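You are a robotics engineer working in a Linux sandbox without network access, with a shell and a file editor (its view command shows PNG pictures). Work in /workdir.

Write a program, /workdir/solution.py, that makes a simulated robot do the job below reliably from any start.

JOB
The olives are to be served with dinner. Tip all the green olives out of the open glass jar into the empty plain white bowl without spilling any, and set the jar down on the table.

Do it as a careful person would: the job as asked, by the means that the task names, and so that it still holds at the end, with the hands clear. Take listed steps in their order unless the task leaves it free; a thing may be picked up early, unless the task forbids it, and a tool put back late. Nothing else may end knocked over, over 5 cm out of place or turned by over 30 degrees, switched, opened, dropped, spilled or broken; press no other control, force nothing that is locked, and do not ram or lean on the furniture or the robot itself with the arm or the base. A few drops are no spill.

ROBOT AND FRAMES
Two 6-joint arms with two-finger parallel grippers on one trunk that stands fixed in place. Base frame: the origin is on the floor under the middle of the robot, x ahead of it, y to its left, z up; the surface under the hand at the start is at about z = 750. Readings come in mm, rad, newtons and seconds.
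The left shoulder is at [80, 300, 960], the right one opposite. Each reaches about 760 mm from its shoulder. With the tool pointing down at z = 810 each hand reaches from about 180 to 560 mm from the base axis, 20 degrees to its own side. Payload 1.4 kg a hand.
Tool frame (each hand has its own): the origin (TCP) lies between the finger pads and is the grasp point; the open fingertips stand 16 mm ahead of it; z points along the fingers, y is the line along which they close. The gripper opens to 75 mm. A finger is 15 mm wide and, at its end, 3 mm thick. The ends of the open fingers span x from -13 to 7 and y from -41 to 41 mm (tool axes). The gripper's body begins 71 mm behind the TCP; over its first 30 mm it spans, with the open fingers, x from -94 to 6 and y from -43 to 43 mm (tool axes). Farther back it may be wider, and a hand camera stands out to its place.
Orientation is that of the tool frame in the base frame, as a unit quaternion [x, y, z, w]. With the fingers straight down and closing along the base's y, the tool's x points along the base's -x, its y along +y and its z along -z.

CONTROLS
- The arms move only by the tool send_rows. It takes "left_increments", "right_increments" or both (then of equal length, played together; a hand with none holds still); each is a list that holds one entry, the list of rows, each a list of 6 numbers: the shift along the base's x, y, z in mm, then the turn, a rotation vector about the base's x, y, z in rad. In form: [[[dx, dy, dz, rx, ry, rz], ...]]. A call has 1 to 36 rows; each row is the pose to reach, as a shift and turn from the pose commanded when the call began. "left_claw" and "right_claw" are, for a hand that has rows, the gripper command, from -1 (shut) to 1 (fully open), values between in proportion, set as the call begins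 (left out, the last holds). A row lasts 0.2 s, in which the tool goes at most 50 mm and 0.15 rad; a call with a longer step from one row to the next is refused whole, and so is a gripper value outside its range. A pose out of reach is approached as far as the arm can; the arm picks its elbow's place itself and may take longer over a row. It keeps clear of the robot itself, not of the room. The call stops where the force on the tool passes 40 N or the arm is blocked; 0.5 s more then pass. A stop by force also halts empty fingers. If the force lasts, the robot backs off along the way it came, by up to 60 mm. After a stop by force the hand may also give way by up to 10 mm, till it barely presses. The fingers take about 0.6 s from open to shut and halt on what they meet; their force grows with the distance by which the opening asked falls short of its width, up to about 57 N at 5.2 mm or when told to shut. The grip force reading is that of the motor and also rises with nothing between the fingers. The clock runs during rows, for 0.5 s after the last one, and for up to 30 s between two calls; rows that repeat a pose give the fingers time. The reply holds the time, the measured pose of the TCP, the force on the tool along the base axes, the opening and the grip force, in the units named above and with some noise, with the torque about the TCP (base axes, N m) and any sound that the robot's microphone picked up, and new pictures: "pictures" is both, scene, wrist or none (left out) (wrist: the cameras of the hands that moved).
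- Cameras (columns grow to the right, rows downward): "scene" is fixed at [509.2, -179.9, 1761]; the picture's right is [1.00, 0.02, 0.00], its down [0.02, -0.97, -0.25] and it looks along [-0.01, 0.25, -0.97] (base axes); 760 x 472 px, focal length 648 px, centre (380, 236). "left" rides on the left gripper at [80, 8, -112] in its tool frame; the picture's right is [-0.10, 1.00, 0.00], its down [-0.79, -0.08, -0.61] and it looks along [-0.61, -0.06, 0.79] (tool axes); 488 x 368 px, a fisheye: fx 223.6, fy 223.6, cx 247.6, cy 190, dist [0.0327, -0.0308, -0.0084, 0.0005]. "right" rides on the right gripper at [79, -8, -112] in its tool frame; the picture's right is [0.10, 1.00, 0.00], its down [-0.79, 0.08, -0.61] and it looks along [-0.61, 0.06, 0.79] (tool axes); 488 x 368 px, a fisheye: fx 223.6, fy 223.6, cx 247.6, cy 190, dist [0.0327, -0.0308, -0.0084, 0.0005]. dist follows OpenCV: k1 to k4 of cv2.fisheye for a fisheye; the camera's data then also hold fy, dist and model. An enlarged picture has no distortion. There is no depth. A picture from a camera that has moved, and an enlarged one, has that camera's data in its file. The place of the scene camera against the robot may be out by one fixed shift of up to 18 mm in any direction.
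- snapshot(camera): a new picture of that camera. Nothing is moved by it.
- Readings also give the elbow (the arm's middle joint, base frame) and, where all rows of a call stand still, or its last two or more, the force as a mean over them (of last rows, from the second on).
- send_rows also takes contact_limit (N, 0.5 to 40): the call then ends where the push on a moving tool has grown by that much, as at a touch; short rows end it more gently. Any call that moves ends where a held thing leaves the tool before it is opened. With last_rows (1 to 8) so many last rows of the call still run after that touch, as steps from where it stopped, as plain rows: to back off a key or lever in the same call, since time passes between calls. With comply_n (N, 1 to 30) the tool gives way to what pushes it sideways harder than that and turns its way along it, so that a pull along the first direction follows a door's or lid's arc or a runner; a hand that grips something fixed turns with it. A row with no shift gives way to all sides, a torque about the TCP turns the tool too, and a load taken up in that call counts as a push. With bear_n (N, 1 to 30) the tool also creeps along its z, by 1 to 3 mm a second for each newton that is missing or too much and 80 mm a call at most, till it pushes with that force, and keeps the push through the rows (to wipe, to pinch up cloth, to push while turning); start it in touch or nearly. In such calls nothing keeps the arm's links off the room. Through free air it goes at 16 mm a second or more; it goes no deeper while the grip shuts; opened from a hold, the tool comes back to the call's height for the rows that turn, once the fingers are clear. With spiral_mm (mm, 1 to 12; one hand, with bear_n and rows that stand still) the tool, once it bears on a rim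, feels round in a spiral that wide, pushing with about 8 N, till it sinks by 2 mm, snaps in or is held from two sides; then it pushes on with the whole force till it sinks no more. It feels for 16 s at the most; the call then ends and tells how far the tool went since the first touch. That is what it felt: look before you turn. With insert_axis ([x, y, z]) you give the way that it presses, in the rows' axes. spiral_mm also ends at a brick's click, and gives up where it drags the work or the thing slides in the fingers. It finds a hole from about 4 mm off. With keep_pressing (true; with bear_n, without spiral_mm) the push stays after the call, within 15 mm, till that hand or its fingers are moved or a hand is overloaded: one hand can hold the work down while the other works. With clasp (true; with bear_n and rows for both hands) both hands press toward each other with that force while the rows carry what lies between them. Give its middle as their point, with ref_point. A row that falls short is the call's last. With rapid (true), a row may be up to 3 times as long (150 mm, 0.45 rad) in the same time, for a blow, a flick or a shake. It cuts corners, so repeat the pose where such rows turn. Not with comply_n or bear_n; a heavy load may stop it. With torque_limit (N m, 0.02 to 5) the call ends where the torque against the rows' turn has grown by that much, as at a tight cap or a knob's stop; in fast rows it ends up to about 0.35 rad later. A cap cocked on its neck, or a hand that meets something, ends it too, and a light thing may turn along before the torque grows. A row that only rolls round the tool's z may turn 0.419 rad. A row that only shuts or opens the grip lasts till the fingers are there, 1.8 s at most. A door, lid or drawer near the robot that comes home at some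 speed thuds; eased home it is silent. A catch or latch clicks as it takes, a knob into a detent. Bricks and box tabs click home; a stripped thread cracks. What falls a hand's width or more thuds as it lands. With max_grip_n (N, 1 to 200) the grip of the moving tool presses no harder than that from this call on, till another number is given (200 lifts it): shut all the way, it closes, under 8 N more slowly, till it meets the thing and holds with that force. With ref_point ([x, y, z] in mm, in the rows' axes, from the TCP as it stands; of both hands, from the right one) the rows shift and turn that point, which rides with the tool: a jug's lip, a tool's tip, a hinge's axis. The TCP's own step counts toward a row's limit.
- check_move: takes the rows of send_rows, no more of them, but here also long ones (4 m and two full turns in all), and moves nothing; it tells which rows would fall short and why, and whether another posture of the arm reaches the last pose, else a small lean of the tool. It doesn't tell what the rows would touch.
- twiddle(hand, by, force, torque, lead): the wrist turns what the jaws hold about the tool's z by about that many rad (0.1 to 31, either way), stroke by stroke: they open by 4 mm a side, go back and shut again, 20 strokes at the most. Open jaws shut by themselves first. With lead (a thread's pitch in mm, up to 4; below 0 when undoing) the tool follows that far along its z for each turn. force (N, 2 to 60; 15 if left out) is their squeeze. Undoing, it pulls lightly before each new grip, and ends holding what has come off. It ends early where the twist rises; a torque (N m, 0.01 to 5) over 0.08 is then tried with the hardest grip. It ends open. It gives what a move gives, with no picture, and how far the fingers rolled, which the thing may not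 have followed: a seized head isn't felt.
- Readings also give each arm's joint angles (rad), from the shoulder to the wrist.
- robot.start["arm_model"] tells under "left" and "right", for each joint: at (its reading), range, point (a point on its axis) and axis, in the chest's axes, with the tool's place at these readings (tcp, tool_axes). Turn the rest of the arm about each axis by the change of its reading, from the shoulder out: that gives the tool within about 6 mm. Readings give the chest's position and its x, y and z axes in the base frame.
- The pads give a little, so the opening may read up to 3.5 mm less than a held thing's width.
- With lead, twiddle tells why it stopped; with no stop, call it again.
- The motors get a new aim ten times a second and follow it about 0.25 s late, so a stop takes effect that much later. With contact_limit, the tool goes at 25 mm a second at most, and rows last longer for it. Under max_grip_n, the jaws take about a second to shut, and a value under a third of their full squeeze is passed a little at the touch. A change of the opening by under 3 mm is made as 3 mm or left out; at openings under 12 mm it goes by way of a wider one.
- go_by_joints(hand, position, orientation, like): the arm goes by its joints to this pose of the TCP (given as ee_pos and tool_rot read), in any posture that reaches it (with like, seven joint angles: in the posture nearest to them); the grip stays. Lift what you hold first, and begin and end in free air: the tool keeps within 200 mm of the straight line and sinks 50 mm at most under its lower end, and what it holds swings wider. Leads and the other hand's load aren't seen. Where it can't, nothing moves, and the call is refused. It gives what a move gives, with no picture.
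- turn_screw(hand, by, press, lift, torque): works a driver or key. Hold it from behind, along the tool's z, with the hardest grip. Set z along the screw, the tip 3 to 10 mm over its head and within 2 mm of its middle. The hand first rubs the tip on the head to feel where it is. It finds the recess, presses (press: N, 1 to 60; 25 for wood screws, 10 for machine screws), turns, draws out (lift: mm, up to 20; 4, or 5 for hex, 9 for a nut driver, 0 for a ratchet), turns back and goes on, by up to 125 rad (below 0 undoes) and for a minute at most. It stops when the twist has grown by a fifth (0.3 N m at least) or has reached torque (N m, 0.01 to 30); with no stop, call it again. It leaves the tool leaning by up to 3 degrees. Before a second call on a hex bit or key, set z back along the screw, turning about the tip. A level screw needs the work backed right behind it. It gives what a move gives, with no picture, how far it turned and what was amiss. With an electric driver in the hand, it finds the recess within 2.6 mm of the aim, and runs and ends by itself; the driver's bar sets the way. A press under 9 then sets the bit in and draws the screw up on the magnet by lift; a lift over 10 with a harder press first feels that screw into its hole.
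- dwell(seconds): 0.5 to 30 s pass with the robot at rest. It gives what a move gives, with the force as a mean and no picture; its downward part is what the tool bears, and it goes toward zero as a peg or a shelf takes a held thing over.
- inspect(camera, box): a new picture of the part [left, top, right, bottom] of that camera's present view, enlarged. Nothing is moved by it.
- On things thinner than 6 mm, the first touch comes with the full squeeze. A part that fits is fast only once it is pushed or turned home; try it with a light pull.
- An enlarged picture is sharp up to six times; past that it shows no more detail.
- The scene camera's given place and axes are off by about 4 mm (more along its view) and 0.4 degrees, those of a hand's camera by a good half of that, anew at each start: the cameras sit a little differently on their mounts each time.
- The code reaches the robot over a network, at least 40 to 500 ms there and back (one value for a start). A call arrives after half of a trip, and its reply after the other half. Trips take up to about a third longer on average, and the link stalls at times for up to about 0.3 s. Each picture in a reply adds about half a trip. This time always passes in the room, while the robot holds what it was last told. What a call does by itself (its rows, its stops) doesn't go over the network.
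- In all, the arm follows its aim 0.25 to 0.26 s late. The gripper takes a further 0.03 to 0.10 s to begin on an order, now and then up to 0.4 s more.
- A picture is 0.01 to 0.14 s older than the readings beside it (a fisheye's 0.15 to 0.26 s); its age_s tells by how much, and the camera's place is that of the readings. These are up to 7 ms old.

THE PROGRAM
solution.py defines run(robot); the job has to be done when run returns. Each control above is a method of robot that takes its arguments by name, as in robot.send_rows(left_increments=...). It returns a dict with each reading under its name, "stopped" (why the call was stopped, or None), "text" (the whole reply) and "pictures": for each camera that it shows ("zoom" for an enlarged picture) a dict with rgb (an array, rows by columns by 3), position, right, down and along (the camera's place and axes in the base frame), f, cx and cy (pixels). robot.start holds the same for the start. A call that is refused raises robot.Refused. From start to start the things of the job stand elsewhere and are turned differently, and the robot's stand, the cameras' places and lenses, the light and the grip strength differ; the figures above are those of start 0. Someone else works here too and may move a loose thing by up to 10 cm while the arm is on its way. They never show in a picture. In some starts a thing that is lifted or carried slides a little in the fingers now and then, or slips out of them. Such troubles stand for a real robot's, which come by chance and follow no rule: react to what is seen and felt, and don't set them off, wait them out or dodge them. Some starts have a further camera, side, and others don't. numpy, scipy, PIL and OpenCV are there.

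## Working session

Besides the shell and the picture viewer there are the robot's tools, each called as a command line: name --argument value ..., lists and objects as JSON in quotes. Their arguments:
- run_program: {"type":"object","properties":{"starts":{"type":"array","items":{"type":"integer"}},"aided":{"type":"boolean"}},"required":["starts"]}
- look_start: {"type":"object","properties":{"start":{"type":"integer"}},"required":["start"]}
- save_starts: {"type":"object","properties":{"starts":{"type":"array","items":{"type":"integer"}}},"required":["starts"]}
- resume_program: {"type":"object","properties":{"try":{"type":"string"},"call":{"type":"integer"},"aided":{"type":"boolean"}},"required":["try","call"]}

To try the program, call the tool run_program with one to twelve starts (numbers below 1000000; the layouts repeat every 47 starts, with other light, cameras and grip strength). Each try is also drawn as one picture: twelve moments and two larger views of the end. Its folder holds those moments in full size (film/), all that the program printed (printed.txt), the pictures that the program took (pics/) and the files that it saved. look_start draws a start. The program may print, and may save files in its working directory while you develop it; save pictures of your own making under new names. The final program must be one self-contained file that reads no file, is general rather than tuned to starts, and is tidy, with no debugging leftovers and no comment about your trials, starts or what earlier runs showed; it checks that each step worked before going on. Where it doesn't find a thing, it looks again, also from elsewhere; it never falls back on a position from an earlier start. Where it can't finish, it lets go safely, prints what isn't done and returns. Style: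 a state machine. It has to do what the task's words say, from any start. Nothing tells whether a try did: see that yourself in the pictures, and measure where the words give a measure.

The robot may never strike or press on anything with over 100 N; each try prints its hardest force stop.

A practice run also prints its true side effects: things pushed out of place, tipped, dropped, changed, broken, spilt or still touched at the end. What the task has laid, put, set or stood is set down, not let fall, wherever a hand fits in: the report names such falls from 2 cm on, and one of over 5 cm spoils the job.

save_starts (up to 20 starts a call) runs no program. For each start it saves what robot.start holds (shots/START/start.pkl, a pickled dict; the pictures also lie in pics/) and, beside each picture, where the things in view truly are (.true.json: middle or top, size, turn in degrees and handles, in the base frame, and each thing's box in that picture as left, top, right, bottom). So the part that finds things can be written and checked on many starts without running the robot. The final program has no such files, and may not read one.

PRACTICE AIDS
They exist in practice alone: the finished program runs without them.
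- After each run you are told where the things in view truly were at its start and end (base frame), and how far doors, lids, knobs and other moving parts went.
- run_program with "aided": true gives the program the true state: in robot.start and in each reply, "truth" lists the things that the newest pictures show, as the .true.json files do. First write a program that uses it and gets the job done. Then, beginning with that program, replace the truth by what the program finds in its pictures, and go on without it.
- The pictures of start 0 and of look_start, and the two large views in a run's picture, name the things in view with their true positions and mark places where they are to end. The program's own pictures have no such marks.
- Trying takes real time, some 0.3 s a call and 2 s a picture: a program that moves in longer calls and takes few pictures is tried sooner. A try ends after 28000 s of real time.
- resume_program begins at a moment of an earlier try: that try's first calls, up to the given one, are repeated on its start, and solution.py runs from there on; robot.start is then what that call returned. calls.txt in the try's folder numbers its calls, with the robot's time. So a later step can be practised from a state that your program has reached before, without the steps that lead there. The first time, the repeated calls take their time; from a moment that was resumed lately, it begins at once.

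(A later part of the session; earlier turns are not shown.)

```bash
cd /workdir && cat src/40_fit.py && cat dev/kin.py dev/servo.py
```

```text
# ---------------------------------------------------------------- close looks with a hand's camera

# From (height, radius) to (height, radius), with the number of points and their weight.
JAR_FLANKS = (((10, 41.6), (94, 41.6), 28, 1.0), ((100, 40.3), (111, 33.6), 6, 1.5),
              ((119, 31.9), (131, 32.2), 5, 1.0), ((60, 45.5), (94, 45.5), 8, -0.7),
              ((118, 37.5), (131, 36.5), 4, -1.0))
# Edges of an open finger, in the tool's axes.
FINGER_EDGES = (((2, 37.4, 16), (-4, 37.4, 16)), ((-7, 37.5, 14), (-16, 37.5, 5)),
                ((6.5, 40.6, 12), (6.5, 43.4, -5)), ((5.7, 38.6, 16), (5.7, 40.2, 16)))


def rim_darkness(view, grey, mouths, axis):
    """From -1 to 1: how clearly the rim shows as a dark band, for each of the mouths."""
    outward = spokes(64, axis)
    points = mouths[..., None, :] + MOUTH_RADIUS * outward - 1.2 * axis
    pixels = view.project(points)
    way = unit(np.roll(pixels, 1, axis=-2) - np.roll(pixels, -1, axis=-2))
    millimetre = view.focal[0] / np.linalg.norm(points - view.place, axis=-1, keepdims=True)
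    aside = 2.4 * millimetre * way[..., ::-1] * [1, -1]
    band = sample(grey, pixels)
    steps = [np.tanh((sample(grey, pixels + sign * aside) - band) / 0.2) for sign in (1, -1)]
    return np.mean((0.25 * (steps[0] + steps[1]) + 0.5 * np.minimum(*steps)) * view.shows(pixels), axis=-1)


def fit_mouth(view, mouth, axis, reach, depth):
    """Finds the jar's rim from above, within reach across the line of sight and depth along it."""
    look = unit(mouth - view.place)
    side = unit(np.cross(axis, look))
    frame = np.array([3 * look, side, np.cross(look, side)])
    millimetre = view.focal[0] / np.linalg.norm(mouth - view.place)
    grey = view.logarithm(max(0.6 * millimetre, 0.8), 10)[..., 1].copy()
    across = np.arange(-reach, reach + 0.1, 1.0)
    mouths = mouth + lattice(np.arange(-depth, depth + 0.1, 4.0) / 3, across, across) @ frame
    found = []
    for start in mouths[np.argsort(-rim_darkness(view, grey, mouths, axis))[:6]]:
        def pose(x):
            return start + x[:3] @ frame, unit(axis + 0.03 * (x[3] * side + x[4] * np.cross(side, axis)))
        x, quality = climb(lambda x: rim_darkness(view, grey, *pose(x)) - 0.002 * x[3:] @ x[3:], 5, 0.6)
        found.append(Sighting(quality, *pose(x)))
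    return max(found, key=lambda sighting: sighting.quality)


def jar_outline(mouth, axis, eye):
    """Points, tangents and weights of the jar's outline from the side. Edges just outside it count against it."""
    foot = mouth - JAR_HEIGHT * axis
    level = (eye - foot) @ axis
    toward = eye - foot - level * axis
    distance = np.linalg.norm(toward)
    toward = toward / distance
    side = np.cross(axis, toward)

    def curve(height, radius, angle):
        height, radius, angle = (v[:, None] for v in np.broadcast_arrays(height, radius, angle))
        return foot + height * axis + radius * (np.cos(angle) * toward + np.sin(angle) * side)

    curves = []
    for (h0, r0), (h1, r1), count, weight in JAR_FLANKS:
        height, radius = np.linspace(h0, h1, count), np.linspace(r0, r1, count)
        angle = np.arccos(np.clip((radius + (r0 - r1) / (h1 - h0) * (height - level)) / distance, -0.95, 0.95))
        curves += [(curve(height, radius, sign * angle), weight) for sign in (1, -1)]
    near = np.linspace(-1.2, 1.2, 20)
    top = near if level < JAR_HEIGHT else near + np.pi
    curves += [(curve(132.5, 31.3, top), 1.0), (curve(137.0, 32.5, top), -1.0),
               (curve(115.5, 34.0, near), 0.7), (curve(2.0, 40.5, near), 0.4)]
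    return (np.vstack([points for points, _ in curves]),
            np.vstack([unit(np.gradient(points, axis=0)) for points, _ in curves]),
            np.concatenate([np.full(len(points), weight) for points, weight in curves]))


def sweep(view, outlines, reach):
    """For each outline its best score and the shift in the picture, of up to reach pixels, that gives it."""
    gx, gy = (g[::2, ::2] for g in view.gradient(2.0))
    n = int(reach / 2)
    maps = [np.pad(edge_strength(gx, gy, -np.sin(a), np.cos(a)).astype(np.float32), 2 * n + 1)
            for a in np.arange(16) * np.pi / 16]
    found = []
    for points, tangents, weights in outlines:
        pixels = view.project(points)
        way = view.project(points + 0.1 * tangents) - pixels
        slants = np.round(np.arctan2(way[:, 1], way[:, 0]) * 16 / np.pi).astype(int) % 16
        total = np.zeros((2 * n + 1, 2 * n + 1), np.float32)
        for (u, v), slant, weight in zip(np.round(pixels / 2).astype(int), slants, weights):
            if -n <= u < gx.shape[1] + n and -n <= v < gx.shape[0] + n:
                total += weight * maps[slant][v + n + 1:v + 3 * n + 2, u + n + 1:u + 3 * n + 2]
        v, u = np.unravel_index(np.argmax(total), total.shape)
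        found.append((total[v, u], 2.0 * np.array([u - n, v - n])))
    return found


def fit_jar(view, mouth, reach, depth):
    """Finds the upright jar's mouth from the side, within reach across the line of sight and depth along it."""
    eye = view.place
    look = unit(mouth - eye)
    side = unit(np.cross(UP, look))
    frame = np.array([2.5 * look, side, np.cross(look, side)])
    guesses = [(mouth + farther * look, turn(roll * look + nod * side) @ UP) for farther, roll, nod in
               lattice(np.arange(-depth, depth + 0.1, 3.5), np.linspace(-0.07, 0.07, 5), [-0.1, -0.04, 0.02])]
    swept = sweep(view, [jar_outline(*guess, eye) for guess in guesses],
                  reach * view.focal[0] / np.linalg.norm(mouth - eye))
    found = []
    for k in np.argsort([-score for score, _ in swept])[:4]:
        place, axis = guesses[k]
        middle = place - 45 * axis
        ray = np.append((view.project(middle) + swept[k][1] - view.centre) / view.focal, 1) @ view.axes
        R = turn_between(middle - eye, ray)
        place, axis = eye + R @ (place - eye), R @ axis
        for blur in (2.5, 1.3):
            def pose(x):
                return place + x[:3] @ frame, unit(axis + 0.012 * x[3] * side + 0.03 * x[4] * np.cross(side, axis))

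            def score(x):
                points, tangents, weights = jar_outline(*pose(x), eye)
                return view.edges(points, tangents, blur) @ weights / weights[weights > 0].sum()
            x, quality = climb(score, 5, blur / 2)
            place, axis = pose(x)
        found.append(Sighting(quality, place, axis))
    return max(found, key=lambda sighting: sighting.quality)


def fit_bowl(view, near, reach):
    """Finds the middle of the bowl's rim, whose height as the hand sees it is not known beforehand."""
    across = np.arange(-reach, reach + 0.1, 5.0)
    places = at_height(near, TABLE) + lattice(across, across, np.arange(-10, 36, 5.0))
    plain = cv2.erode(view.colours()["plain"], np.ones((5, 5)))
    outward = spokes(64)

    def score(feet, blur):
        rim = view.edges(feet + BOWL_RADIUS * outward + BOWL_HEIGHT * UP, np.cross(UP, outward), blur, knee=0.01)
        return rim.mean(axis=-1) * share(view, plain, feet + disc(68, 60) + BOWL_HEIGHT * UP)
    found = []
    for start in places[np.argsort(-score(places[:, None], 2.5))[:6]]:
        x, quality = climb(lambda x: score(start + x, 1.3), 3, 2.0)
        found.append(Sighting(quality, start + x + BOWL_HEIGHT * UP))
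    return max(found, key=lambda sighting: sighting.quality)


def fit_fingers(view, position, axes):
    """By how much, in the tool's axes, the open fingers seem shifted: the error of the camera's mount."""
    curves = [np.linspace(a, b, 6) * [1, sign, 1] for a, b in FINGER_EDGES for sign in (1, -1)]
    points = np.vstack(curves) @ axes.T + position
    tangents = np.vstack([unit(np.gradient(curve, axis=0)) for curve in curves]) @ axes.T
    look = unit(points.mean(axis=0) - view.place)
    frame = np.array([2.5 * look, axes[:, 1], np.cross(look, axes[:, 1])])
    shifts = lattice(np.arange(-2, 2.1), np.arange(-6, 6.1, 0.5), np.arange(-6, 6.1, 0.5)) @ frame
    shift = shifts[np.argmax(view.edges(points + shifts[:, None], tangents, 1.5).mean(axis=1))]
    x, quality = climb(lambda x: view.edges(points + shift + x @ frame, tangents, 1.5).mean(), 3, 0.4)
    return Sighting(quality, (shift + x @ frame) @ axes)


import numpy as np
from scipy.spatial.transform import Rotation as Rot

def rotv(v): return Rot.from_rotvec(v).as_matrix()
def unit(v):
    v=np.asarray(v,float); return v/np.linalg.norm(v)
def tool_R(yaw,pitch,roll=0.0):
    """fingers along heading yaw, pitched down, camera below at roll 0"""
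    z=np.array([np.cos(yaw)*np.cos(pitch),np.sin(yaw)*np.cos(pitch),-np.sin(pitch)])
    y=np.array([-np.sin(yaw),np.cos(yaw),0.0])
    return np.column_stack([np.cross(y,z),y,z])@rotv([0,0,roll])

class Hand:
    def __init__(s,robot,side):
        s.r=robot;s.side=side;s.last=robot.start
        s.p,s.R=s.read()
    def read(s):
        return np.array(s.last[s.side+'_ee_pos'],float),Rot.from_quat(s.last[s.side+'_tool_rot']).as_matrix()
    def rows(s,poses,claw=None,**kw):
        for k in range(0,len(poses),36):
            part=poses[k:k+36]
            rows=[[*map(float,p-s.p),*map(float,Rot.from_matrix(R@s.R.T).as_rotvec())] for p,R in part]
            a={s.side+'_increments':[rows]}
            if claw is not None:a[s.side+'_claw']=claw
            kk=dict(kw)
            if k+36<len(poses): kk.pop('pictures',None)
            s.last=s.r.send_rows(**a,**kk)
            s.p,s.R=part[-1]
            if s.last['stopped']: print('STOP',s.last['stopped']);break
        return s.last
    def go(s,p,R,v=35,w=0.12,hold=0,**kw):
        p=np.array(p,float);rv=Rot.from_matrix(R@s.R.T).as_rotvec()
        n=int(max(1,np.ceil(np.linalg.norm(p-s.p)/v),np.ceil(np.linalg.norm(rv)/w)))
        poses=[(s.p+(p-s.p)*t,rotv(rv*t)@s.R) for t in np.arange(1,n+1)/n]
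        return s.rows(poses+[poses[-1]]*hold,**kw)
    def show(s,tag=''):
        p,R=s.read()
        print(tag,'t',s.last['clock'],'cmd',s.p.round(1),'err',(p-s.p).round(1),np.degrees(Rot.from_matrix(R@s.R.T).as_rotvec()).round(1),'q',s.last[s.side+'_joint angles'],'F',s.last[s.side+'_contact_force'],'gap',s.last[s.side+'_finger_gap'],s.last[s.side+'_gripper_force'])
    def settle(s,p,R,n=4,tol=1.2):
        for k in range(n):
            q,Q=s.read();e=p-q
            print('  settle',e.round(1))
            if np.abs(e).max()<tol:break
            s.go(s.p+e*0.9,s.R,hold=1)
def jar(r):
    for t in r.get('truth',[]):
        if t['name'].startswith('jar'): return t['centre'],t['tilt'],t['foot_top_z']

UP=np.array([0,0,1.0])
class Kin:
    """joints: base yaw, shoulder, elbow, wrist pitch, wrist yaw, roll"""
    def __init__(s,side):
        s.sg=1 if side=='left' else -1
        s.base=np.array([60,300*s.sg,960.2])
        s.lo=np.array([-2.5,-1.536,0.035,-1.536,-1.536,-2.059]);s.hi=np.array([2.5,2.059,3.054,1.536,1.536,2.059])
    def canon(s,q): return np.array([-s.sg*q[0],q[1],q[3],q[4],s.sg*(q[5]-np.pi/2),-s.sg*q[6]])
    def fk(s,q):
        R=rotv([0,0,q[0]]);p=s.base+R@[20,0,0]
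        R=R@rotv([0,q[1],0]);p=p+R@[0,0,264]
        R=R@rotv([0,q[2]-np.pi/2,0]);p=p+R@[245,0,60]
        R=R@rotv([0,q[3],0]);p=p+R@[74,0,0]
        R=R@rotv([0,0,q[4]])@rotv([q[5],0,0]);p=p+R@[166.3,0,-44]
        return p,R@np.array([[0,0,1],[0,1,0],[-1,0,0.]])
    def ik(s,p,R):
        W=p-166.3*R[:,2]-44*R[:,0]-s.base
        yaw=np.arctan2(W[1],W[0])
        M=rotv([0,0,-yaw])@np.column_stack([R[:,2],R[:,1],-R[:,0]])
        b=np.arctan2(-M[2,0],M[0,0]);w=np.arcsin(np.clip(M[1,0],-1,1));ro=np.arctan2(-M[1,2],M[1,1])
        r=np.hypot(W[0],W[1])-20-74*np.cos(b);z=W[2]+74*np.sin(b)
        f=np.hypot(245,60);d=np.hypot(r,z)
        c=(d*d-264**2-f*f)/(2*264*f)
        if abs(c)>1:return np.full(6,np.nan)
        bend=np.arccos(c)
        q2=np.arctan2(r,z)-np.arctan2(f*np.sin(bend),264+f*np.cos(bend));q3=bend+np.arctan2(60,245)
        return np.array([yaw,q2,q3,b-q2-q3+np.pi/2,w,ro])
np.set_printoptions(suppress=True,precision=1,linewidth=170)
PLAY=np.array([4.5,12,8,9,7,7])/1000
LOG=open('log.txt','w')
def log(*a): print(*a,file=LOG,flush=True)
class H2(Hand):
    def __init__(s,robot,side):
        super().__init__(robot,side);s.K=Kin(side);s.shift=None
    def show(s,tag=''):
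        p,R=s.read()
        log(tag,'t',s.last['clock'],'p',p,'err',(p-s.p),np.degrees(Rot.from_matrix(R@s.R.T).as_rotvec()),'q',np.degrees(s.K.ik(p,R)),'F',s.last[s.side+'_contact_force'],'gap',s.last[s.side+'_finger_gap'],s.last[s.side+'_gripper_force'],jar(s.last))
    def exact(s,p,R,n=3,tol=1.5,v=10):
        goal=s.K.ik(p,R)
        for k in range(n):
            q=s.K.ik(*s.read());e=goal-q
            if k and np.abs(p-s.read()[0]).max()<tol:break
            lead=s.K.ik(s.p,s.R)-q
            w=np.clip(np.abs(e)/0.003,0,1)
            push=np.sign(e)*np.clip(np.sign(e)*lead,PLAY,2*PLAY if k else PLAY)
            s.go(*s.K.fk(goal+w*push+(1-w)*np.clip(lead,-2*PLAY,2*PLAY)),v=v,hold=2)
            log('   exact',s.read()[0]-p)
    def zoom(s,box=(125,5,370,250)):
        s.last2=s.r.inspect(camera=s.side,box=list(box));v=View(s.last2['pictures']['zoom'])
        p,R=s.read()
        if s.shift is None:
            q,s.shift=fit_fingers(v,p,R);log('fingers',q,s.shift)
        v.place=v.place-R@s.shift
        return v
    def see(s,m,a,**kw):
        v=s.zoom();p,R=s.read()
        q,m,a=fit_jar(v,m,a,**kw)
        E=p+R@[7,0,0]-m
        log('jar q %.2f'%q,m,np.degrees(a[:2]),'edge h %.1f'%(133+E@a),'axis in tool',(a*(E@a)-E)@R,'lean',np.degrees(a@R)[1:],'cam h %.1f read %.1f'%((v.place-m)@a+133,v.place[2]-750),jar(s.last2))
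        return m,a
def grip_pose(m,a,yaw,pitch,h,depth):
    R=turn_between(UP,a)@tool_R(yaw,pitch)
    return m+(h-133)*a-R@[7,0,-depth],R
def grasp(L,J,yaw,pitch,h=113,depth=8):
    m=np.array([J[0],J[1],895.]);a=UP
    L.go(L.p+[0,0,80],L.R)
    L.go(*grip_pose(m,a,yaw,pitch-0.05,200,-90))
    L.go(*grip_pose(m,a,yaw,pitch-0.05,125,-70),hold=2)
    m,a=L.see(m,a)
    L.exact(*grip_pose(m,a,yaw,pitch,146,-40),n=1)
    L.exact(*grip_pose(m,a,yaw,pitch,146,depth),n=1)
    m,a=L.see(m,a,reach=0.1,spread=0.06)
    L.exact(*grip_pose(m,a,yaw,pitch,140,depth),n=3)
    L.exact(*grip_pose(m,a,yaw,pitch,h+2,depth),n=2,v=5)
    m,a=L.see(m,a,reach=0.08,spread=0.04)
    L.exact(*grip_pose(m,a,yaw,pitch,h,depth),n=2,v=5)
    L.go(L.p,L.R,claw=-1,hold=4);L.show('shut')
    return L.see(m,a,reach=0.08,spread=0.04)
STIFF=np.array([80,80,80,12.5,10,10.])*1000
DATA=open('data.txt','w')
class H3(H2):
    W=0.0;com=np.zeros(3);way=np.zeros(6)
    def levers(s,q,pt):
        def z(q):
            p,R=s.K.fk(q);return (p+R@pt)[2]
        return np.array([(z(q+1e-4*e)-z(q))/1e-4 for e in np.eye(6)])
    def carry(s,poses,W1=None,hold=2,adapt=True,**kw):
        rows=[];q0=s.K.ik(*s.goal);W0=s.Wc;W1=s.W if W1 is None else W1
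        for k,(p,R) in enumerate(poses):
            q=s.K.ik(p,R);s.way=np.clip(s.way+(q-q0)/0.006,-1,1);q0=q
            W=W0+(W1-W0)*(k+1)/len(poses)
            rows.append(s.K.fk(q+W*s.levers(q,s.com)/STIFF+PLAY*s.way))
        lv=s.levers(q,s.com);s.way=-0.5*np.tanh(lv/30)
        rows+=[rows[-1]]+[s.K.fk(q+W*lv/STIFF+PLAY*s.way)]*max(hold,1)
        r=s.rows(rows,**kw);s.goal=poses[-1];s.Wc=s.W=W1
        pr,Rr=s.read();qr=s.K.ik(pr,Rr)
        if adapt: s.W=W1+(p[2]-pr[2])/(s.levers(q,np.zeros(3))@(s.levers(q,s.com)/STIFF))
        log('carry t',r['clock'],'W %.2f'%s.W,'p',pr,'err',pr-p,'q',np.degrees(qr),'dq',np.degrees(qr-q),'F',r.get(s.side+'_mean force'),'gap',r[s.side+'_finger_gap'],jar(r),r.get('sound'))
        print(*(s.K.ik(s.p,s.R)-qr),*s.levers(qr,s.com),*s.way,s.W,file=DATA,flush=True)
        return r
    def to(s,p,R,v=20,w=0.08,n=3,**kw):
        p0,R0=s.goal;p=np.array(p,float);rv=Rot.from_matrix(R@R0.T).as_rotvec()
        n=int(max(n,np.ceil(np.linalg.norm(p-p0)/v),np.ceil(np.linalg.norm(rv)/w)))
        return s.carry([(p0+(p-p0)*t,rotv(rv*t)@R0) for t in np.arange(1,n+1)/n],**kw)
def pick(L,J,pitch):
    for k in range(4):
        yaw=np.arctan2(J[1]-L.K.base[1],J[0]-60)
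        m,a=grasp(L,J,yaw,pitch,depth=5)
        p,R=L.read();L.mt=(m-p)@R;L.at=a@R;L.com=L.mt-75*L.at
        L.goal=p,R;L.W=6;L.Wc=0
        for h in (15,20,40,90):
            r=L.to(p+[0,0,h],R,v=10,n=6,hold=0)
            if r['stopped']:break
        if not r['stopped']:return True
        L.p,L.R=L.read();L.go(L.p,L.R,claw=1,hold=3);L.go(L.p+[0,0,60],L.R)
        L.last=L.r.go_by_joints(hand=L.side,position=list(L.p),orientation=list(Rot.from_matrix(L.R).as_quat()))
        J=jar(L.r.snapshot(camera='scene'))[0]
```

```bash
cd /workdir && cat dev/base.py && cat dev/lay.py && python3 dev/lay.py
```

```text
import numpy as np
from scipy.spatial.transform import Rotation as Rot

def rotv(v): return Rot.from_rotvec(v).as_matrix()
def unit(v):
    v=np.asarray(v,float); return v/np.linalg.norm(v)
def tool_R(yaw,pitch,roll=0.0):
    """fingers along heading yaw, pitched down, camera below at roll 0"""
    z=np.array([np.cos(yaw)*np.cos(pitch),np.sin(yaw)*np.cos(pitch),-np.sin(pitch)])
    y=np.array([-np.sin(yaw),np.cos(yaw),0.0])
    return np.column_stack([np.cross(y,z),y,z])@rotv([0,0,roll])

class Hand:
    def __init__(s,robot,side):
        s.r=robot;s.side=side;s.last=robot.start
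        s.p,s.R=s.read()
    def read(s):
        return np.array(s.last[s.side+'_ee_pos'],float),Rot.from_quat(s.last[s.side+'_tool_rot']).as_matrix()
    def rows(s,poses,claw=None,**kw):
        for k in range(0,len(poses),36):
            part=poses[k:k+36]
            rows=[[*map(float,p-s.p),*map(float,Rot.from_matrix(R@s.R.T).as_rotvec())] for p,R in part]
            a={s.side+'_increments':[rows]}
            if claw is not None:a[s.side+'_claw']=claw
            kk=dict(kw)
            if k+36<len(poses): kk.pop('pictures',None)
            s.last=s.r.send_rows(**a,**kk)
            s.p,s.R=part[-1]
            if s.last['stopped']: print('STOP',s.last['stopped']);break
        return s.last
    def go(s,p,R,v=35,w=0.12,hold=0,**kw):
        p=np.array(p,float);rv=Rot.from_matrix(R@s.R.T).as_rotvec()
        n=int(max(1,np.ceil(np.linalg.norm(p-s.p)/v),np.ceil(np.linalg.norm(rv)/w)))
        poses=[(s.p+(p-s.p)*t,rotv(rv*t)@s.R) for t in np.arange(1,n+1)/n]
        return s.rows(poses+[poses[-1]]*hold,**kw)
    def show(s,tag=''):
        p,R=s.read()
        print(tag,'t',s.last['clock'],'cmd',s.p.round(1),'err',(p-s.p).round(1),np.degrees(Rot.from_matrix(R@s.R.T).as_rotvec()).round(1),'q',s.last[s.side+'_joint angles'],'F',s.last[s.side+'_contact_force'],'gap',s.last[s.side+'_finger_gap'],s.last[s.side+'_gripper_force'])
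    def settle(s,p,R,n=4,tol=1.2):
        for k in range(n):
            q,Q=s.read();e=p-q
            print('  settle',e.round(1))
            if np.abs(e).max()<tol:break
            s.go(s.p+e*0.9,s.R,hold=1)
def jar(r):
    for t in r.get('truth',[]):
        if t['name'].startswith('jar'): return t['centre'],t['tilt'],t['foot_top_z']

UP=np.array([0,0,1.0])
class Kin:
    """joints: base yaw, shoulder, elbow, wrist pitch, wrist yaw, roll"""
    def __init__(s,side):
        s.sg=1 if side=='left' else -1
        s.base=np.array([60,300*s.sg,960.2])
        s.lo=np.array([-2.5,-1.536,0.035,-1.536,-1.536,-2.059]);s.hi=np.array([2.5,2.059,3.054,1.536,1.536,2.059])
    def canon(s,q): return np.array([-s.sg*q[0],q[1],q[3],q[4],s.sg*(q[5]-np.pi/2),-s.sg*q[6]])
    def fk(s,q):
        R=rotv([0,0,q[0]]);p=s.base+R@[20,0,0]
        R=R@rotv([0,q[1],0]);p=p+R@[0,0,264]
        R=R@rotv([0,q[2]-np.pi/2,0]);p=p+R@[245,0,60]
        R=R@rotv([0,q[3],0]);p=p+R@[74,0,0]
        R=R@rotv([0,0,q[4]])@rotv([q[5],0,0]);p=p+R@[166.3,0,-44]
        return p,R@np.array([[0,0,1],[0,1,0],[-1,0,0.]])
    def ik(s,p,R):
        W=p-166.3*R[:,2]-44*R[:,0]-s.base
        yaw=np.arctan2(W[1],W[0])
        M=rotv([0,0,-yaw])@np.column_stack([R[:,2],R[:,1],-R[:,0]])
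        b=np.arctan2(-M[2,0],M[0,0]);w=np.arcsin(np.clip(M[1,0],-1,1));ro=np.arctan2(-M[1,2],M[1,1])
        r=np.hypot(W[0],W[1])-20-74*np.cos(b);z=W[2]+74*np.sin(b)
        f=np.hypot(245,60);d=np.hypot(r,z)
        c=(d*d-264**2-f*f)/(2*264*f)
        if abs(c)>1:return np.full(6,np.nan)
        bend=np.arccos(c)
        q2=np.arctan2(r,z)-np.arctan2(f*np.sin(bend),264+f*np.cos(bend));q3=bend+np.arctan2(60,245)
        return np.array([yaw,q2,q3,b-q2-q3+np.pi/2,w,ro])
import cv2
from scipy.optimize import minimize

JAR_HEIGHT = 133.0
JAR_RADIUS = 42.0
JAR_PROFILE = np.array([(0, 38), (5, 42), (95, 42), (99, 41), (112, 33), (114, 32.5), (116, 34), (118.5, 31.5),
                        (124, 31.5), (126.5, 33), (129, 31.7), (133, 31.3)], float)

class View:
    def __init__(self, picture):
        self.rgb = np.ascontiguousarray(picture["rgb"], dtype=np.uint8)
        self.place = np.array(picture["position"], float)
        self.axes = np.array([picture["right"], picture["down"], picture["along"]], float)
        self.focal = np.array([picture["f"], picture.get("fy", picture["f"])], float)
        self.centre = np.array([picture["cx"], picture["cy"]], float) - 0.5
        self.model, self.dist = picture.get("model"), picture.get("dist")
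        self.gradients = {}

    def project(self, points):
        local = (np.asarray(points, float) - self.place) @ self.axes.T
        across, depth, k = local[..., :2], local[..., 2:], self.dist
        off = np.linalg.norm(across, axis=-1, keepdims=True) + 1e-9
        if self.model == "fisheye":
            angle = np.arctan2(off, depth)
            a2 = np.minimum(angle, 1.35) ** 2
            scale = angle * (1 + a2 * (k[0] + a2 * (k[1] + a2 * (k[2] + a2 * k[3])))) / off
        else:
            scale = 1 / np.maximum(depth, 1.0)
            if self.model == "radial":
                r2 = np.minimum((off * scale) ** 2, 1.5)
                scale = scale * (1 + r2 * (k[0] + r2 * k[1]))
        return self.centre + self.focal * across * scale

    def shows(self, pixels, margin=2):
        size = np.array(self.rgb.shape[1::-1])
        return np.all((pixels >= margin) & (pixels <= size - 1 - margin), axis=-1)

    def gradient(self, blur):
        if blur not in self.gradients:
            image = np.log(cv2.GaussianBlur(self.rgb.astype(np.float32), (0, 0), blur) + 25)
            self.gradients[blur] = [cv2.Sobel(image, cv2.CV_32F, *order) * blur / 8 for order in ((1, 0), (0, 1))]
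        return self.gradients[blur]

    def outline(self, points, normals):
        pixels = self.project(points)
        return pixels, unit(self.project(points + 0.1 * normals) - pixels)

def unit(v):
    v = np.asarray(v, float)
    return v / (np.linalg.norm(v, axis=-1, keepdims=True) + 1e-12)

def sample(image, pixels):
    flat = np.clip(pixels.reshape(-1, 2), -1e4, 1e4).astype(np.float32)
    count = len(flat)
    width = min(count, 4096)
    grid = np.pad(flat, ((0, -count % width), (0, 0))).reshape(-1, width, 2)
    values = cv2.remap(image, grid, None, cv2.INTER_LINEAR)
    return values.reshape((-1,) + image.shape[2:])[:count].reshape(pixels.shape[:-1] + image.shape[2:])

def edge_strength(gx, gy, nx, ny, knee=0.04):
    across = np.sqrt(np.mean((gx * nx + gy * ny) ** 2, axis=-1))
    along = np.sqrt(np.mean((gy * nx - gx * ny) ** 2, axis=-1))
    step = np.maximum(across - 1.5 * along, 0)
    return step / (across + knee)

def edges_at(view, points, tangents, blur):
    pixels = view.project(points)
    t = unit(view.project(points + 0.1 * tangents) - pixels)
    gx, gy = (sample(g, pixels) for g in view.gradient(blur))
    return edge_strength(gx, gy, -t[..., 1:], t[..., :1])

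def jar_outline(mouth, axis, eye):
    """points, tangents and weights"""
    foot = mouth - JAR_HEIGHT * axis
    level = (eye - foot) @ axis
    toward = eye - foot - level * axis
    distance = np.linalg.norm(toward)
    toward = toward / distance
    side = np.cross(axis, toward)
    def place(h, r, a):
        h, r, a = (v[:, None] for v in np.broadcast_arrays(h, r, a))
        return foot + h * axis + r * (np.cos(a) * toward + np.sin(a) * side)
    curves = []
    for (h0, r0), (h1, r1), count, weight in (((10, 41.6), (94, 41.6), 28, 1.0), ((100, 40.3), (111, 33.6), 6, 1.5),
                                              ((119, 31.9), (131, 32.2), 5, 1.0),
                                              ((60, 45.5), (94, 45.5), 8, -0.7), ((118, 37.5), (131, 36.5), 4, -1.0)):
        h, r = np.linspace(h0, h1, count), np.linspace(r0, r1, count)
        slope = (r0 - r1) / (h1 - h0)
        angle = np.arccos(np.clip((r + slope * (h - level)) / distance, -0.95, 0.95))
        curves += [(place(h, r, sign * angle), weight) for sign in (1, -1)]
    near = np.linspace(-1.2, 1.2, 20)
    top = near if level < JAR_HEIGHT else near + np.pi
    curves += [(place(132.5, 31.3, top), 1.0), (place(137.0, 32.5, top), -1.0), (place(115.5, 34.0, near), 0.7),
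               (place(2.0, 40.5, near), 0.4)]
    return (np.vstack([c for c, _ in curves]), np.vstack([unit(np.gradient(c, axis=0)) for c, _ in curves]),
            np.concatenate([np.full(len(c), w) for c, w in curves]))

def sweep(view, outlines, reach, blur=2.0, stride=2):
    """for each outline the best shift in the picture"""
    key = ("maps", blur, stride)
    if key not in view.gradients:
        gx, gy = (g[::stride, ::stride] for g in view.gradient(blur))
        view.gradients[key] = [edge_strength(gx, gy, -np.sin(a), np.cos(a)).astype(np.float32) for a in np.arange(16) * np.pi / 16]
    n = int(reach / stride)
    maps = [np.pad(m, 2 * n + 1) for m in view.gradients[key]]
    h, w = view.gradients[key][0].shape
    found = []
    for points, tangents, weights in outlines:
        pixels = view.project(points)
        t = view.project(points + 0.1 * tangents) - pixels
        bins = np.round(np.arctan2(t[:, 1], t[:, 0]) * 16 / np.pi).astype(int) % 16
        total = np.zeros((2 * n + 1, 2 * n + 1), np.float32)
        for (u, v), b, weight in zip(np.round(pixels / stride).astype(int), bins, weights):
            if -n <= u < w + n and -n <= v < h + n:
                total += weight * maps[b][v + n + 1:v + 3 * n + 2, u + n + 1:u + 3 * n + 2]
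        v, u = np.unravel_index(np.argmax(total), total.shape)
        found.append((total[v, u], stride * np.array([u - n, v - n], float)))
    return found

def climb(score, size, step=1.0):
    simplex = np.vstack([np.zeros(size), step * np.eye(size)])
    best = minimize(lambda x: -score(x), simplex[0], method="Nelder-Mead",
                    options={"initial_simplex": simplex, "xatol": 0.05, "fatol": 1e-4, "maxfev": 80 * size})
    return best.x, -best.fun

def turn_between(a, b):
    a, b = unit(a), unit(b)
    cross = np.cross(a, b)
    return rotv(unit(cross) * np.arctan2(np.linalg.norm(cross), a @ b))

def fit_jar(view, mouth, axis, reach=0.16, spread=0.12):
    eye = view.place
    def ray(pixel):
        return np.append((pixel - view.centre) / view.focal, 1) @ view.axes
    flat = mouth - eye - axis * ((mouth - eye) @ axis)
    guesses = []
    for scale in np.arange(-spread, spread + 1e-6, 0.02):
        for roll in np.arange(-0.105, 0.11, 0.035):
            for nod in (-0.07, 0, 0.07):
                m = mouth + scale * flat
                R = rotv(unit(m - eye) * roll) @ rotv(unit(np.cross(axis, flat)) * nod)
                guesses.append((m, R @ axis))
    found = sweep(view, [jar_outline(m, a, eye) for m, a in guesses], reach * view.focal[0])
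    results = []
    for k in np.argsort([-f[0] for f in found])[:4]:
        m, a = guesses[k]
        middle = m - 45 * a
        R = turn_between(middle - eye, ray(view.project(middle) + found[k][1]))
        m, a = eye + R @ (m - eye), R @ a
        for blur in (2.5, 1.3):
            look = unit(m - eye); side = unit(np.cross(a, look)); frame = np.array([2.5 * look, side, np.cross(look, side)])
            def pose(x):
                return m + x[:3] @ frame, unit(a + 0.012 * x[3] * side + 0.03 * x[4] * np.cross(side, a))
            def score(x):
                points, tangents, weights = jar_outline(*pose(x), eye)
                return edges_at(view, points, tangents, blur) @ weights / weights[weights > 0].sum()
            x, quality = climb(score, 5, blur / 2)
            m, a = pose(x)
        results.append((quality, m, a))
    return max(results, key=lambda r: r[0])

FINGER_EDGES = (((2, 37.4, 16), (-4, 37.4, 16)), ((-7, 37.5, 14), (-16, 37.5, 5)),
                ((6.5, 40.6, 12), (6.5, 43.4, -5)), ((5.7, 38.6, 16), (5.7, 40.2, 16)))

def finger_outline():
    curves = [np.linspace(a, b, 6) * [1, s, 1] for a, b in FINGER_EDGES for s in (1, -1)]
    return np.vstack(curves), np.vstack([unit(np.gradient(c, axis=0)) for c in curves])

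def fit_fingers(view, p, R):
    """shift (tool axes) by which the fingers appear displaced"""
    points, tangents = finger_outline()
    points, tangents = points @ R.T + p, tangents @ R.T
    look = unit(points.mean(0) - view.place)
    frame = np.array([2.5 * look, R[:, 1], np.cross(look, R[:, 1])])
    grid = np.stack(np.meshgrid(np.arange(-2, 2.1, 1), *[np.arange(-6, 6.1, 0.5)] * 2), -1).reshape(-1, 3) @ frame
    s = edges_at(view, points + grid[:, None], tangents, 1.5).mean(1)
    shift = grid[np.argmax(s)]
    x, q = climb(lambda x: edges_at(view, points + shift + x @ frame, tangents, 1.5).mean(), 3, 0.4)
    return q, (shift + x @ frame) @ R
np.set_printoptions(suppress=True,precision=1,linewidth=170)
PLAY=np.array([4.5,12,8,9,7,7])/1000
LOG=open('log.txt','w')
def log(*a): print(*a,file=LOG,flush=True)
class H2(Hand):
    def __init__(s,robot,side):
        super().__init__(robot,side);s.K=Kin(side);s.shift=None
    def show(s,tag=''):
        p,R=s.read()
        log(tag,'t',s.last['clock'],'p',p,'err',(p-s.p),np.degrees(Rot.from_matrix(R@s.R.T).as_rotvec()),'q',np.degrees(s.K.ik(p,R)),'F',s.last[s.side+'_contact_force'],'gap',s.last[s.side+'_finger_gap'],s.last[s.side+'_gripper_force'],jar(s.last))
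    def exact(s,p,R,n=3,tol=1.5,v=10):
        goal=s.K.ik(p,R)
        for k in range(n):
            q=s.K.ik(*s.read());e=goal-q
            if k and np.abs(p-s.read()[0]).max()<tol:break
            lead=s.K.ik(s.p,s.R)-q
            w=np.clip(np.abs(e)/0.003,0,1)
            push=np.sign(e)*np.clip(np.sign(e)*lead,PLAY,2*PLAY if k else PLAY)
            s.go(*s.K.fk(goal+w*push+(1-w)*np.clip(lead,-2*PLAY,2*PLAY)),v=v,hold=2)
            log('   exact',s.read()[0]-p)
    def zoom(s,box=(125,5,370,250)):
        s.last2=s.r.inspect(camera=s.side,box=list(box));v=View(s.last2['pictures']['zoom'])
        p,R=s.read()
        if s.shift is None:
            q,s.shift=fit_fingers(v,p,R);log('fingers',q,s.shift)
        v.place=v.place-R@s.shift
        return v
    def see(s,m,a,**kw):
        v=s.zoom();p,R=s.read()
        q,m,a=fit_jar(v,m,a,**kw)
        E=p+R@[7,0,0]-m
        log('jar q %.2f'%q,m,np.degrees(a[:2]),'edge h %.1f'%(133+E@a),'axis in tool',(a*(E@a)-E)@R,'lean',np.degrees(a@R)[1:],'cam h %.1f read %.1f'%((v.place-m)@a+133,v.place[2]-750),jar(s.last2))
        return m,a
def grip_pose(m,a,yaw,pitch,h,depth):
    R=turn_between(UP,a)@tool_R(yaw,pitch)
    return m+(h-133)*a-R@[7,0,-depth],R
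def grasp(L,J,yaw,pitch,h=113,depth=8):
    m=np.array([J[0],J[1],895.]);a=UP
    L.go(L.p+[0,0,80],L.R)
    L.go(*grip_pose(m,a,yaw,pitch-0.05,200,-90))
    L.go(*grip_pose(m,a,yaw,pitch-0.05,125,-70),hold=2)
    m,a=L.see(m,a)
    L.exact(*grip_pose(m,a,yaw,pitch,146,-40),n=1)
    L.exact(*grip_pose(m,a,yaw,pitch,146,depth),n=1)
    m,a=L.see(m,a,reach=0.1,spread=0.06)
    L.exact(*grip_pose(m,a,yaw,pitch,140,depth),n=3)
    L.exact(*grip_pose(m,a,yaw,pitch,h+2,depth),n=2,v=5)
    m,a=L.see(m,a,reach=0.08,spread=0.04)
    L.exact(*grip_pose(m,a,yaw,pitch,h,depth),n=2,v=5)
    L.go(L.p,L.R,claw=-1,hold=4);L.show('shut')
    return L.see(m,a,reach=0.08,spread=0.04)
STIFF=np.array([80,80,80,12.5,10,10.])*1000
DATA=open('data.txt','w')
class H3(H2):
    W=0.0;com=np.zeros(3);way=np.zeros(6)
    def levers(s,q,pt):
        def z(q):
            p,R=s.K.fk(q);return (p+R@pt)[2]
        return np.array([(z(q+1e-4*e)-z(q))/1e-4 for e in np.eye(6)])
    def carry(s,poses,W1=None,hold=2,adapt=True,**kw):
        rows=[];q0=s.K.ik(*s.goal);W0=s.Wc;W1=s.W if W1 is None else W1
        for k,(p,R) in enumerate(poses):
            q=s.K.ik(p,R);s.way=np.clip(s.way+(q-q0)/0.006,-1,1);q0=q
            W=W0+(W1-W0)*(k+1)/len(poses)
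            rows.append(s.K.fk(q+W*s.levers(q,s.com)/STIFF+PLAY*s.way))
        lv=s.levers(q,s.com);s.way=-0.5*np.tanh(lv/30)
        rows+=[rows[-1]]+[s.K.fk(q+W*lv/STIFF+PLAY*s.way)]*max(hold,1)
        r=s.rows(rows,**kw);s.goal=poses[-1];s.Wc=s.W=W1
        pr,Rr=s.read();qr=s.K.ik(pr,Rr)
        if adapt: s.W=W1+(p[2]-pr[2])/(s.levers(q,np.zeros(3))@(s.levers(q,s.com)/STIFF))
        log('carry t',r['clock'],'W %.2f'%s.W,'p',pr,'err',pr-p,'q',np.degrees(qr),'dq',np.degrees(qr-q),'F',r.get(s.side+'_mean force'),'gap',r[s.side+'_finger_gap'],jar(r),r.get('sound'))
        print(*(s.K.ik(s.p,s.R)-qr),*s.levers(qr,s.com),*s.way,s.W,file=DATA,flush=True)
        return r
    def to(s,p,R,v=20,w=0.08,n=3,**kw):
        p0,R0=s.goal;p=np.array(p,float);rv=Rot.from_matrix(R@R0.T).as_rotvec()
        n=int(max(n,np.ceil(np.linalg.norm(p-p0)/v),np.ceil(np.linalg.norm(rv)/w)))
        return s.carry([(p0+(p-p0)*t,rotv(rv*t)@R0) for t in np.arange(1,n+1)/n],**kw)
def pick(L,J,pitch):
    for k in range(4):
        yaw=np.arctan2(J[1]-L.K.base[1],J[0]-60)
        m,a=grasp(L,J,yaw,pitch,depth=5)
        p,R=L.read();L.mt=(m-p)@R;L.at=a@R;L.com=L.mt-75*L.at
        L.goal=p,R;L.W=6;L.Wc=0
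        for h in (15,20,40,90):
            r=L.to(p+[0,0,h],R,v=10,n=6,hold=0)
            if r['stopped']:break
        if not r['stopped']:return True
        L.p,L.R=L.read();L.go(L.p,L.R,claw=1,hold=3);L.go(L.p+[0,0,60],L.R)
        L.last=L.r.go_by_joints(hand=L.side,position=list(L.p),orientation=list(Rot.from_matrix(L.R).as_quat()))
        J=jar(L.r.snapshot(camera='scene'))[0]
def st(L,tag):
    p,R=L.read();print(tag,L.last['clock'],p,'e %.1f'%np.linalg.norm(p-L.p),'rot %.3f'%Rot.from_matrix(R@L.R.T).magnitude(),1000*(L.K.ik(p,R)-L.K.ik(L.p,L.R)),L.last['left_contact_force'][2])
def dump(L,Rr):
    open('state.txt','w').write(repr({k:{a:np.asarray(getattr(h,a)).tolist() for a in ('p','R','mt','at','com','W','Wc','way','shift') if getattr(h,a,None) is not None}|({'gp':h.goal[0].tolist(),'gR':h.goal[1].tolist()} if hasattr(h,'goal') else {}) for k,h in (('L',L),('R',Rr))}))
def undump(h,d):
    for k,v in d.items(): setattr(h,k,np.array(v) if isinstance(v,list) else v)
    if 'gp' in d:h.goal=h.gp,h.gR
G=np.array([(x,y*s,z) for s in(1,-1) for x,y,z in((7,35,16),(-7,35,16),(-35,38,-15),(-65,45,-45),(7,55,-71),(-94,55,-71),(-94,45,-101),(6,45,-101),(-76,0,-130),(-44,32,-130),(-44,35,-166),(-100,25,-166),(95,20,-112))],float)
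def pour_pose(L,B,bwt,back=15,zmin=860):
    R=Rot.from_euler('YZX',np.radians(bwt)).as_matrix()@np.array([[0,0,1],[0,1,0],[-1,0,0.]])
    a=R@L.at;dn=unit(-UP+a*a[2]);s=np.hypot(*a[:2]);k=min(1,np.arccos(a[2])/1.2)
    lip=R@L.mt+30*dn*k;aim=lip+back*k*unit(a*[1,1,0])
    u=unit(np.cross(a,[.3,.5,.1]));v=np.cross(a,u)
    ring=np.array([np.cos(t)*u+np.sin(t)*v for t in np.arange(12)*np.pi/6])
    P=np.vstack([G@R.T]+[R@L.mt+(h-133)*a+42*ring for h in(0,30,60,96)])-aim
    rr=np.hypot(P[:,0],P[:,1]);z=max(zmin,(np.interp(rr,[85,100],[840,775])-P[:,2]).max())
    Wv=-aim-166.3*R[:,2]-44*R[:,0];d=B[:2]-L.K.base[:2];r=np.hypot(*d)
    Y=rotv([0,0,np.arctan2(d[1],d[0])+np.arcsin(Wv[1]/r)])
    return np.array([B[0],B[1],z])-Y@aim,Y@R
def rev_pose(m,a,yaw,phi,h,depth):
    R0=turn_between(UP,a);R=R0@tool_R(yaw,phi,np.pi)
    return m+(h-133)*a+R0@[np.cos(yaw),np.sin(yaw),0]*depth-R@[-16,0,5],R
def place(K,pt,target,bwt):
    R=Rot.from_euler('YZX',np.radians(bwt)).as_matrix()@np.array([[0,0,1],[0,1,0],[-1,0,0.]])
    Wv=R@(np.array([-44,0,-166.3])-pt);d=np.asarray(target)[:2]-K.base[:2]
    Y=rotv([0,0,np.arctan2(d[1],d[0])+np.arcsin(Wv[1]/np.hypot(*d))])
    return target-Y@R@pt,Y@R
def best_yaw(K,m,a,phi):
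    best=[]
    for y in np.radians(np.arange(-150,0,0.5)):
        q=K.ik(*rev_pose(m,a,y,phi,120,0))
        if not np.isnan(q[0]):best.append((min(1.92-abs(q[5]),1.536-abs(q[3]),q[2]-0.45),y))
    return max(best)[1]
def grasp2(L,J,phi):
    m=np.array([J[0],J[1],888.]);a=UP
    def P(h,d):
        y=best_yaw(L.K,m,a,phi);p,R=rev_pose(m,a,y,phi,h,0);q=L.K.ik(p,R);q[0]-=d/np.hypot(*(p-L.K.base)[:2]);return L.K.fk(q)
    L.go(L.p+[0,0,100],L.R)
    q0=L.K.ik(L.p,L.R);q1=L.K.ik(*P(200,-90));n=int(np.abs(q1-q0).sum()/0.14)+1
    L.rows([L.K.fk(q0+(q1-q0)*k/n) for k in range(1,n+1)]);L.show('up')
    L.exact(*P(160,-70),n=1);L.show('look')
    m,a=L.see(m,a);a=UP
    L.exact(*P(150,0),n=2)
    m,a=L.see(m,a,reach=0.1,spread=0.06);a=UP
    L.exact(*P(145,0),n=3)
    L.exact(*P(123,0),n=2,v=5)
    m,a=L.see(m,a,reach=0.08,spread=0.04);a=UP
    L.exact(*P(119,0),n=2,v=5)
    L.go(L.p,L.R,claw=-1,hold=4);L.show('shut')
    return L.see(m,a,reach=0.08,spread=0.04)
import sys; sys.path.insert(0,'/workdir/dev')
from common import *
def layouts():
    out={}
    for s in starts():
        T=truth(s)
        if 'jar of green olives' in T and 'cereal bowl' in T: out[s]=(np.array(T['jar of green olives']['centre'][:2]),np.array(T['cereal bowl']['centre'][:2]),T)
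    return out
if __name__=='__main__':
  for s,(J,B,T) in layouts().items():
    n=np.linalg.norm
    print(s,J,B,'JL %d JR %d BL %d BR %d JB %d'%(n(J-[60,300]),n(J-[60,-300]),n(B-[60,300]),n(B-[60,-300]),n(J-B)),'lid',T.get('lid',{}).get('centre'))
0 [684. 201.] [602. -66.] JL 631 JR 800 BL 654 BR 590 JB 279 lid [550.0, 250.0, 757.0]
1 [676. 103.] [ 673. -111.] JL 646 JR 736 BL 738 BR 641 JB 214 lid [500.0, 200.0, 757.0]
2 [485.  98.] [448. -74.] JL 470 JR 582 BL 538 BR 449 JB 175 lid [500.0, 300.0, 757.0]
3 [534. 143.] [ 499. -116.] JL 499 JR 648 BL 604 BR 476 JB 261 lid [550.0, 250.0, 757.0]
4 [656.  54.] [ 591. -183.] JL 644 JR 693 BL 717 BR 543 JB 245 lid [600.0, 250.0, 757.0]
5 [725. 100.] [ 564. -156.] JL 694 JR 776 BL 679 BR 524 JB 302 lid [550.0, 250.0, 757.0]
6 [598.  49.] [ 634. -247.] JL 593 JR 641 BL 792 BR 576 JB 298 lid [600.0, 200.0, 757.0]
7 [647.  96.] [ 562. -171.] JL 621 JR 708 BL 688 BR 518 JB 280 lid [550.0, 300.0, 757.0]
8 [592. 191.] [517. -49.] JL 543 JR 723 BL 575 BR 521 JB 251 lid [550.0, 300.0, 757.0]
9 [636. 129.] [ 519. -104.] JL 600 JR 718 BL 611 BR 499 JB 260 lid [550.0, 300.0, 757.0]
10 [702. 164.] [507. -67.] JL 656 JR 792 BL 578 BR 504 JB 302 lid [550.0, 300.0, 757.0]
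11 [428. 185.] [529. -78.] JL 385 JR 608 BL 602 BR 518 JB 281 lid [500.0, 300.0, 757.0]
12 [682. 105.] [538. -99.] JL 651 JR 742 BL 622 BR 518 JB 249 lid [600.0, 250.0, 757.0]
13 [583.  87.] [ 495. -140.] JL 564 JR 650 BL 618 BR 463 JB 243 lid [550.0, 200.0, 757.0]
14 [524.  81.] [ 500. -169.] JL 513 JR 600 BL 643 BR 459 JB 251 lid [550.0, 250.0, 757.0]
15 [628.  61.] [ 511. -141.] JL 616 JR 673 BL 630 BR 478 JB 233 lid [550.0, 200.0, 757.0]
16 [489. 103.] [ 559. -152.] JL 472 JR 588 BL 673 BR 520 JB 264 lid [500.0, 250.0, 757.0]
17 [712. 118.] [ 607. -143.] JL 676 JR 774 BL 703 BR 569 JB 281 lid [550.0, 300.0, 757.0]
18 [596. 125.] [419. -86.] JL 563 JR 684 BL 527 BR 417 JB 275 lid [500.0, 250.0, 757.0]
19 [708. 153.] [ 660. -115.] JL 664 JR 790 BL 729 BR 627 JB 272 lid [550.0, 200.0, 757.0]
20 [684. 143.] [ 589. -110.] JL 643 JR 765 BL 669 BR 562 JB 270 lid [550.0, 300.0, 757.0]
21 [701. 189.] [634. -25.] JL 650 JR 806 BL 659 BR 636 JB 224 lid [550.0, 300.0, 757.0]
22 [715. 105.] [ 514. -111.] JL 683 JR 770 BL 612 BR 491 JB 295 lid [550.0, 250.0, 757.0]
23 [542.  20.] [ 526. -160.] JL 557 JR 578 BL 654 BR 486 JB 180 lid [500.0, 250.0, 757.0]
24 [762. 128.] [ 607. -170.] JL 722 JR 822 BL 721 BR 562 JB 335 lid [600.0, 250.0, 757.0]
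25 [556. 157.] [595. -48.] JL 516 JR 674 BL 638 BR 591 JB 208 lid [600.0, 300.0, 757.0]
26 [595.  22.] [ 567. -279.] JL 602 JR 624 BL 769 BR 507 JB 302 lid [550.0, 200.0, 757.0]
27 [685. 198.] [591.   0.] JL 633 JR 799 BL 609 BR 609 JB 219 lid [550.0, 250.0, 757.0]
28 [615. 122.] [617. -50.] JL 582 JR 697 BL 657 BR 610 JB 172 lid [550.0, 250.0, 757.0]
29 [613. 119.] [508. -95.] JL 581 JR 693 BL 597 BR 492 JB 238 lid [550.0, 250.0, 757.0]
30 [477.  59.] [ 601. -188.] JL 481 JR 550 BL 728 BR 552 JB 276 lid [550.0, 250.0, 757.0]
31 [717. 176.] [535. -16.] JL 668 JR 811 BL 570 BR 553 JB 264 lid [550.0, 300.0, 757.0]
32 [688.   0.] [ 539. -152.] JL 695 JR 695 BL 658 BR 501 JB 212 lid [550.0, 200.0, 757.0]
33 [669. 153.] [452. -10.] JL 626 JR 759 BL 499 BR 487 JB 271 lid [500.0, 250.0, 757.0]
34 [742.  97.] [ 486. -181.] JL 711 JR 789 BL 642 BR 442 JB 377 lid [550.0, 250.0, 757.0]
35 [599.  56.] [ 550. -203.] JL 591 JR 645 BL 702 BR 499 JB 263 lid [600.0, 250.0, 757.0]
36 [422. 146.] [406. -77.] JL 393 JR 574 BL 511 BR 411 JB 223 lid [500.0, 250.0, 757.0]
37 [591.  96.] [ 529. -229.] JL 568 JR 662 BL 706 BR 474 JB 330 lid [550.0, 200.0, 757.0]
38 [744.  75.] [487. -99.] JL 720 JR 780 BL 584 BR 471 JB 310 lid [550.0, 250.0, 757.0]
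39 [665.  37.] [ 519. -197.] JL 659 JR 692 BL 676 BR 470 JB 275 lid [600.0, 200.0, 757.0]
40 [707. 114.] [ 608. -100.] JL 673 JR 768 BL 678 BR 583 JB 235 lid [600.0, 250.0, 757.0]
41 [741. 183.] [ 641. -187.] JL 690 JR 834 BL 758 BR 591 JB 383 lid [600.0, 250.0, 757.0]
42 [740.  84.] [ 491. -132.] JL 713 JR 780 BL 610 BR 462 JB 329 lid [550.0, 200.0, 757.0]
43 [538. -50.] [ 561. -237.] JL 592 JR 539 BL 734 BR 504 JB 188 lid [550.0, 200.0, 757.0]
44 [713.  55.] [ 545. -151.] JL 697 JR 743 BL 662 BR 507 JB 265 lid [600.0, 200.0, 757.0]
45 [564. 126.] [769. -18.] JL 533 JR 659 BL 777 BR 763 JB 250 lid [600.0, 300.0, 757.0]
46 [574.  82.] [ 606. -169.] JL 558 JR 640 BL 719 BR 561 JB 253 lid [550.0, 250.0, 757.0]
47 [684. 201.] [602. -66.] JL 631 JR 800 BL 654 BR 590 JB 279 lid [550.0, 250.0, 757.0]
48 [676. 103.] [ 673. -111.] JL 646 JR 736 BL 738 BR 641 JB 214 lid [500.0, 200.0, 757.0]
49 [485.  98.] [448. -74.] JL 470 JR 582 BL 538 BR 449 JB 175 lid [500.0, 300.0, 757.0]
50 [534. 143.] [ 499. -116.] JL 499 JR 648 BL 604 BR 476 JB 261 lid [550.0, 250.0, 757.0]
51 [656.  54.] [ 591. -183.] JL 644 JR 693 BL 717 BR 543 JB 245 lid [600.0, 250.0, 757.0]
52 [725. 100.] [ 564. -156.] JL 694 JR 776 BL 679 BR 524 JB 302 lid [550.0, 250.0, 757.0]
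53 [598.  49.] [ 634. -247.] JL 593 JR 641 BL 792 BR 576 JB 298 lid [600.0, 200.0, 757.0]
54 [647.  96.] [ 562. -171.] JL 621 JR 708 BL 688 BR 518 JB 280 lid [550.0, 300.0, 757.0]
55 [592. 191.] [517. -49.] JL 543 JR 723 BL 575 BR 521 JB 251 lid [550.0, 300.0, 757.0]
56 [636. 129.] [ 519. -104.] JL 600 JR 718 BL 611 BR 499 JB 260 lid [550.0, 300.0, 757.0]
57 [702. 164.] [507. -67.] JL 656 JR 792 BL 578 BR 504 JB 302 lid [550.0, 300.0, 757.0]
58 [428. 185.] [529. -78.] JL 385 JR 608 BL 602 BR 518 JB 281 lid [500.0, 300.0, 757.0]
59 [682. 105.] [538. -99.] JL 651 JR 742 BL 622 BR 518 JB 249 lid [600.0, 250.0, 757.0]
```

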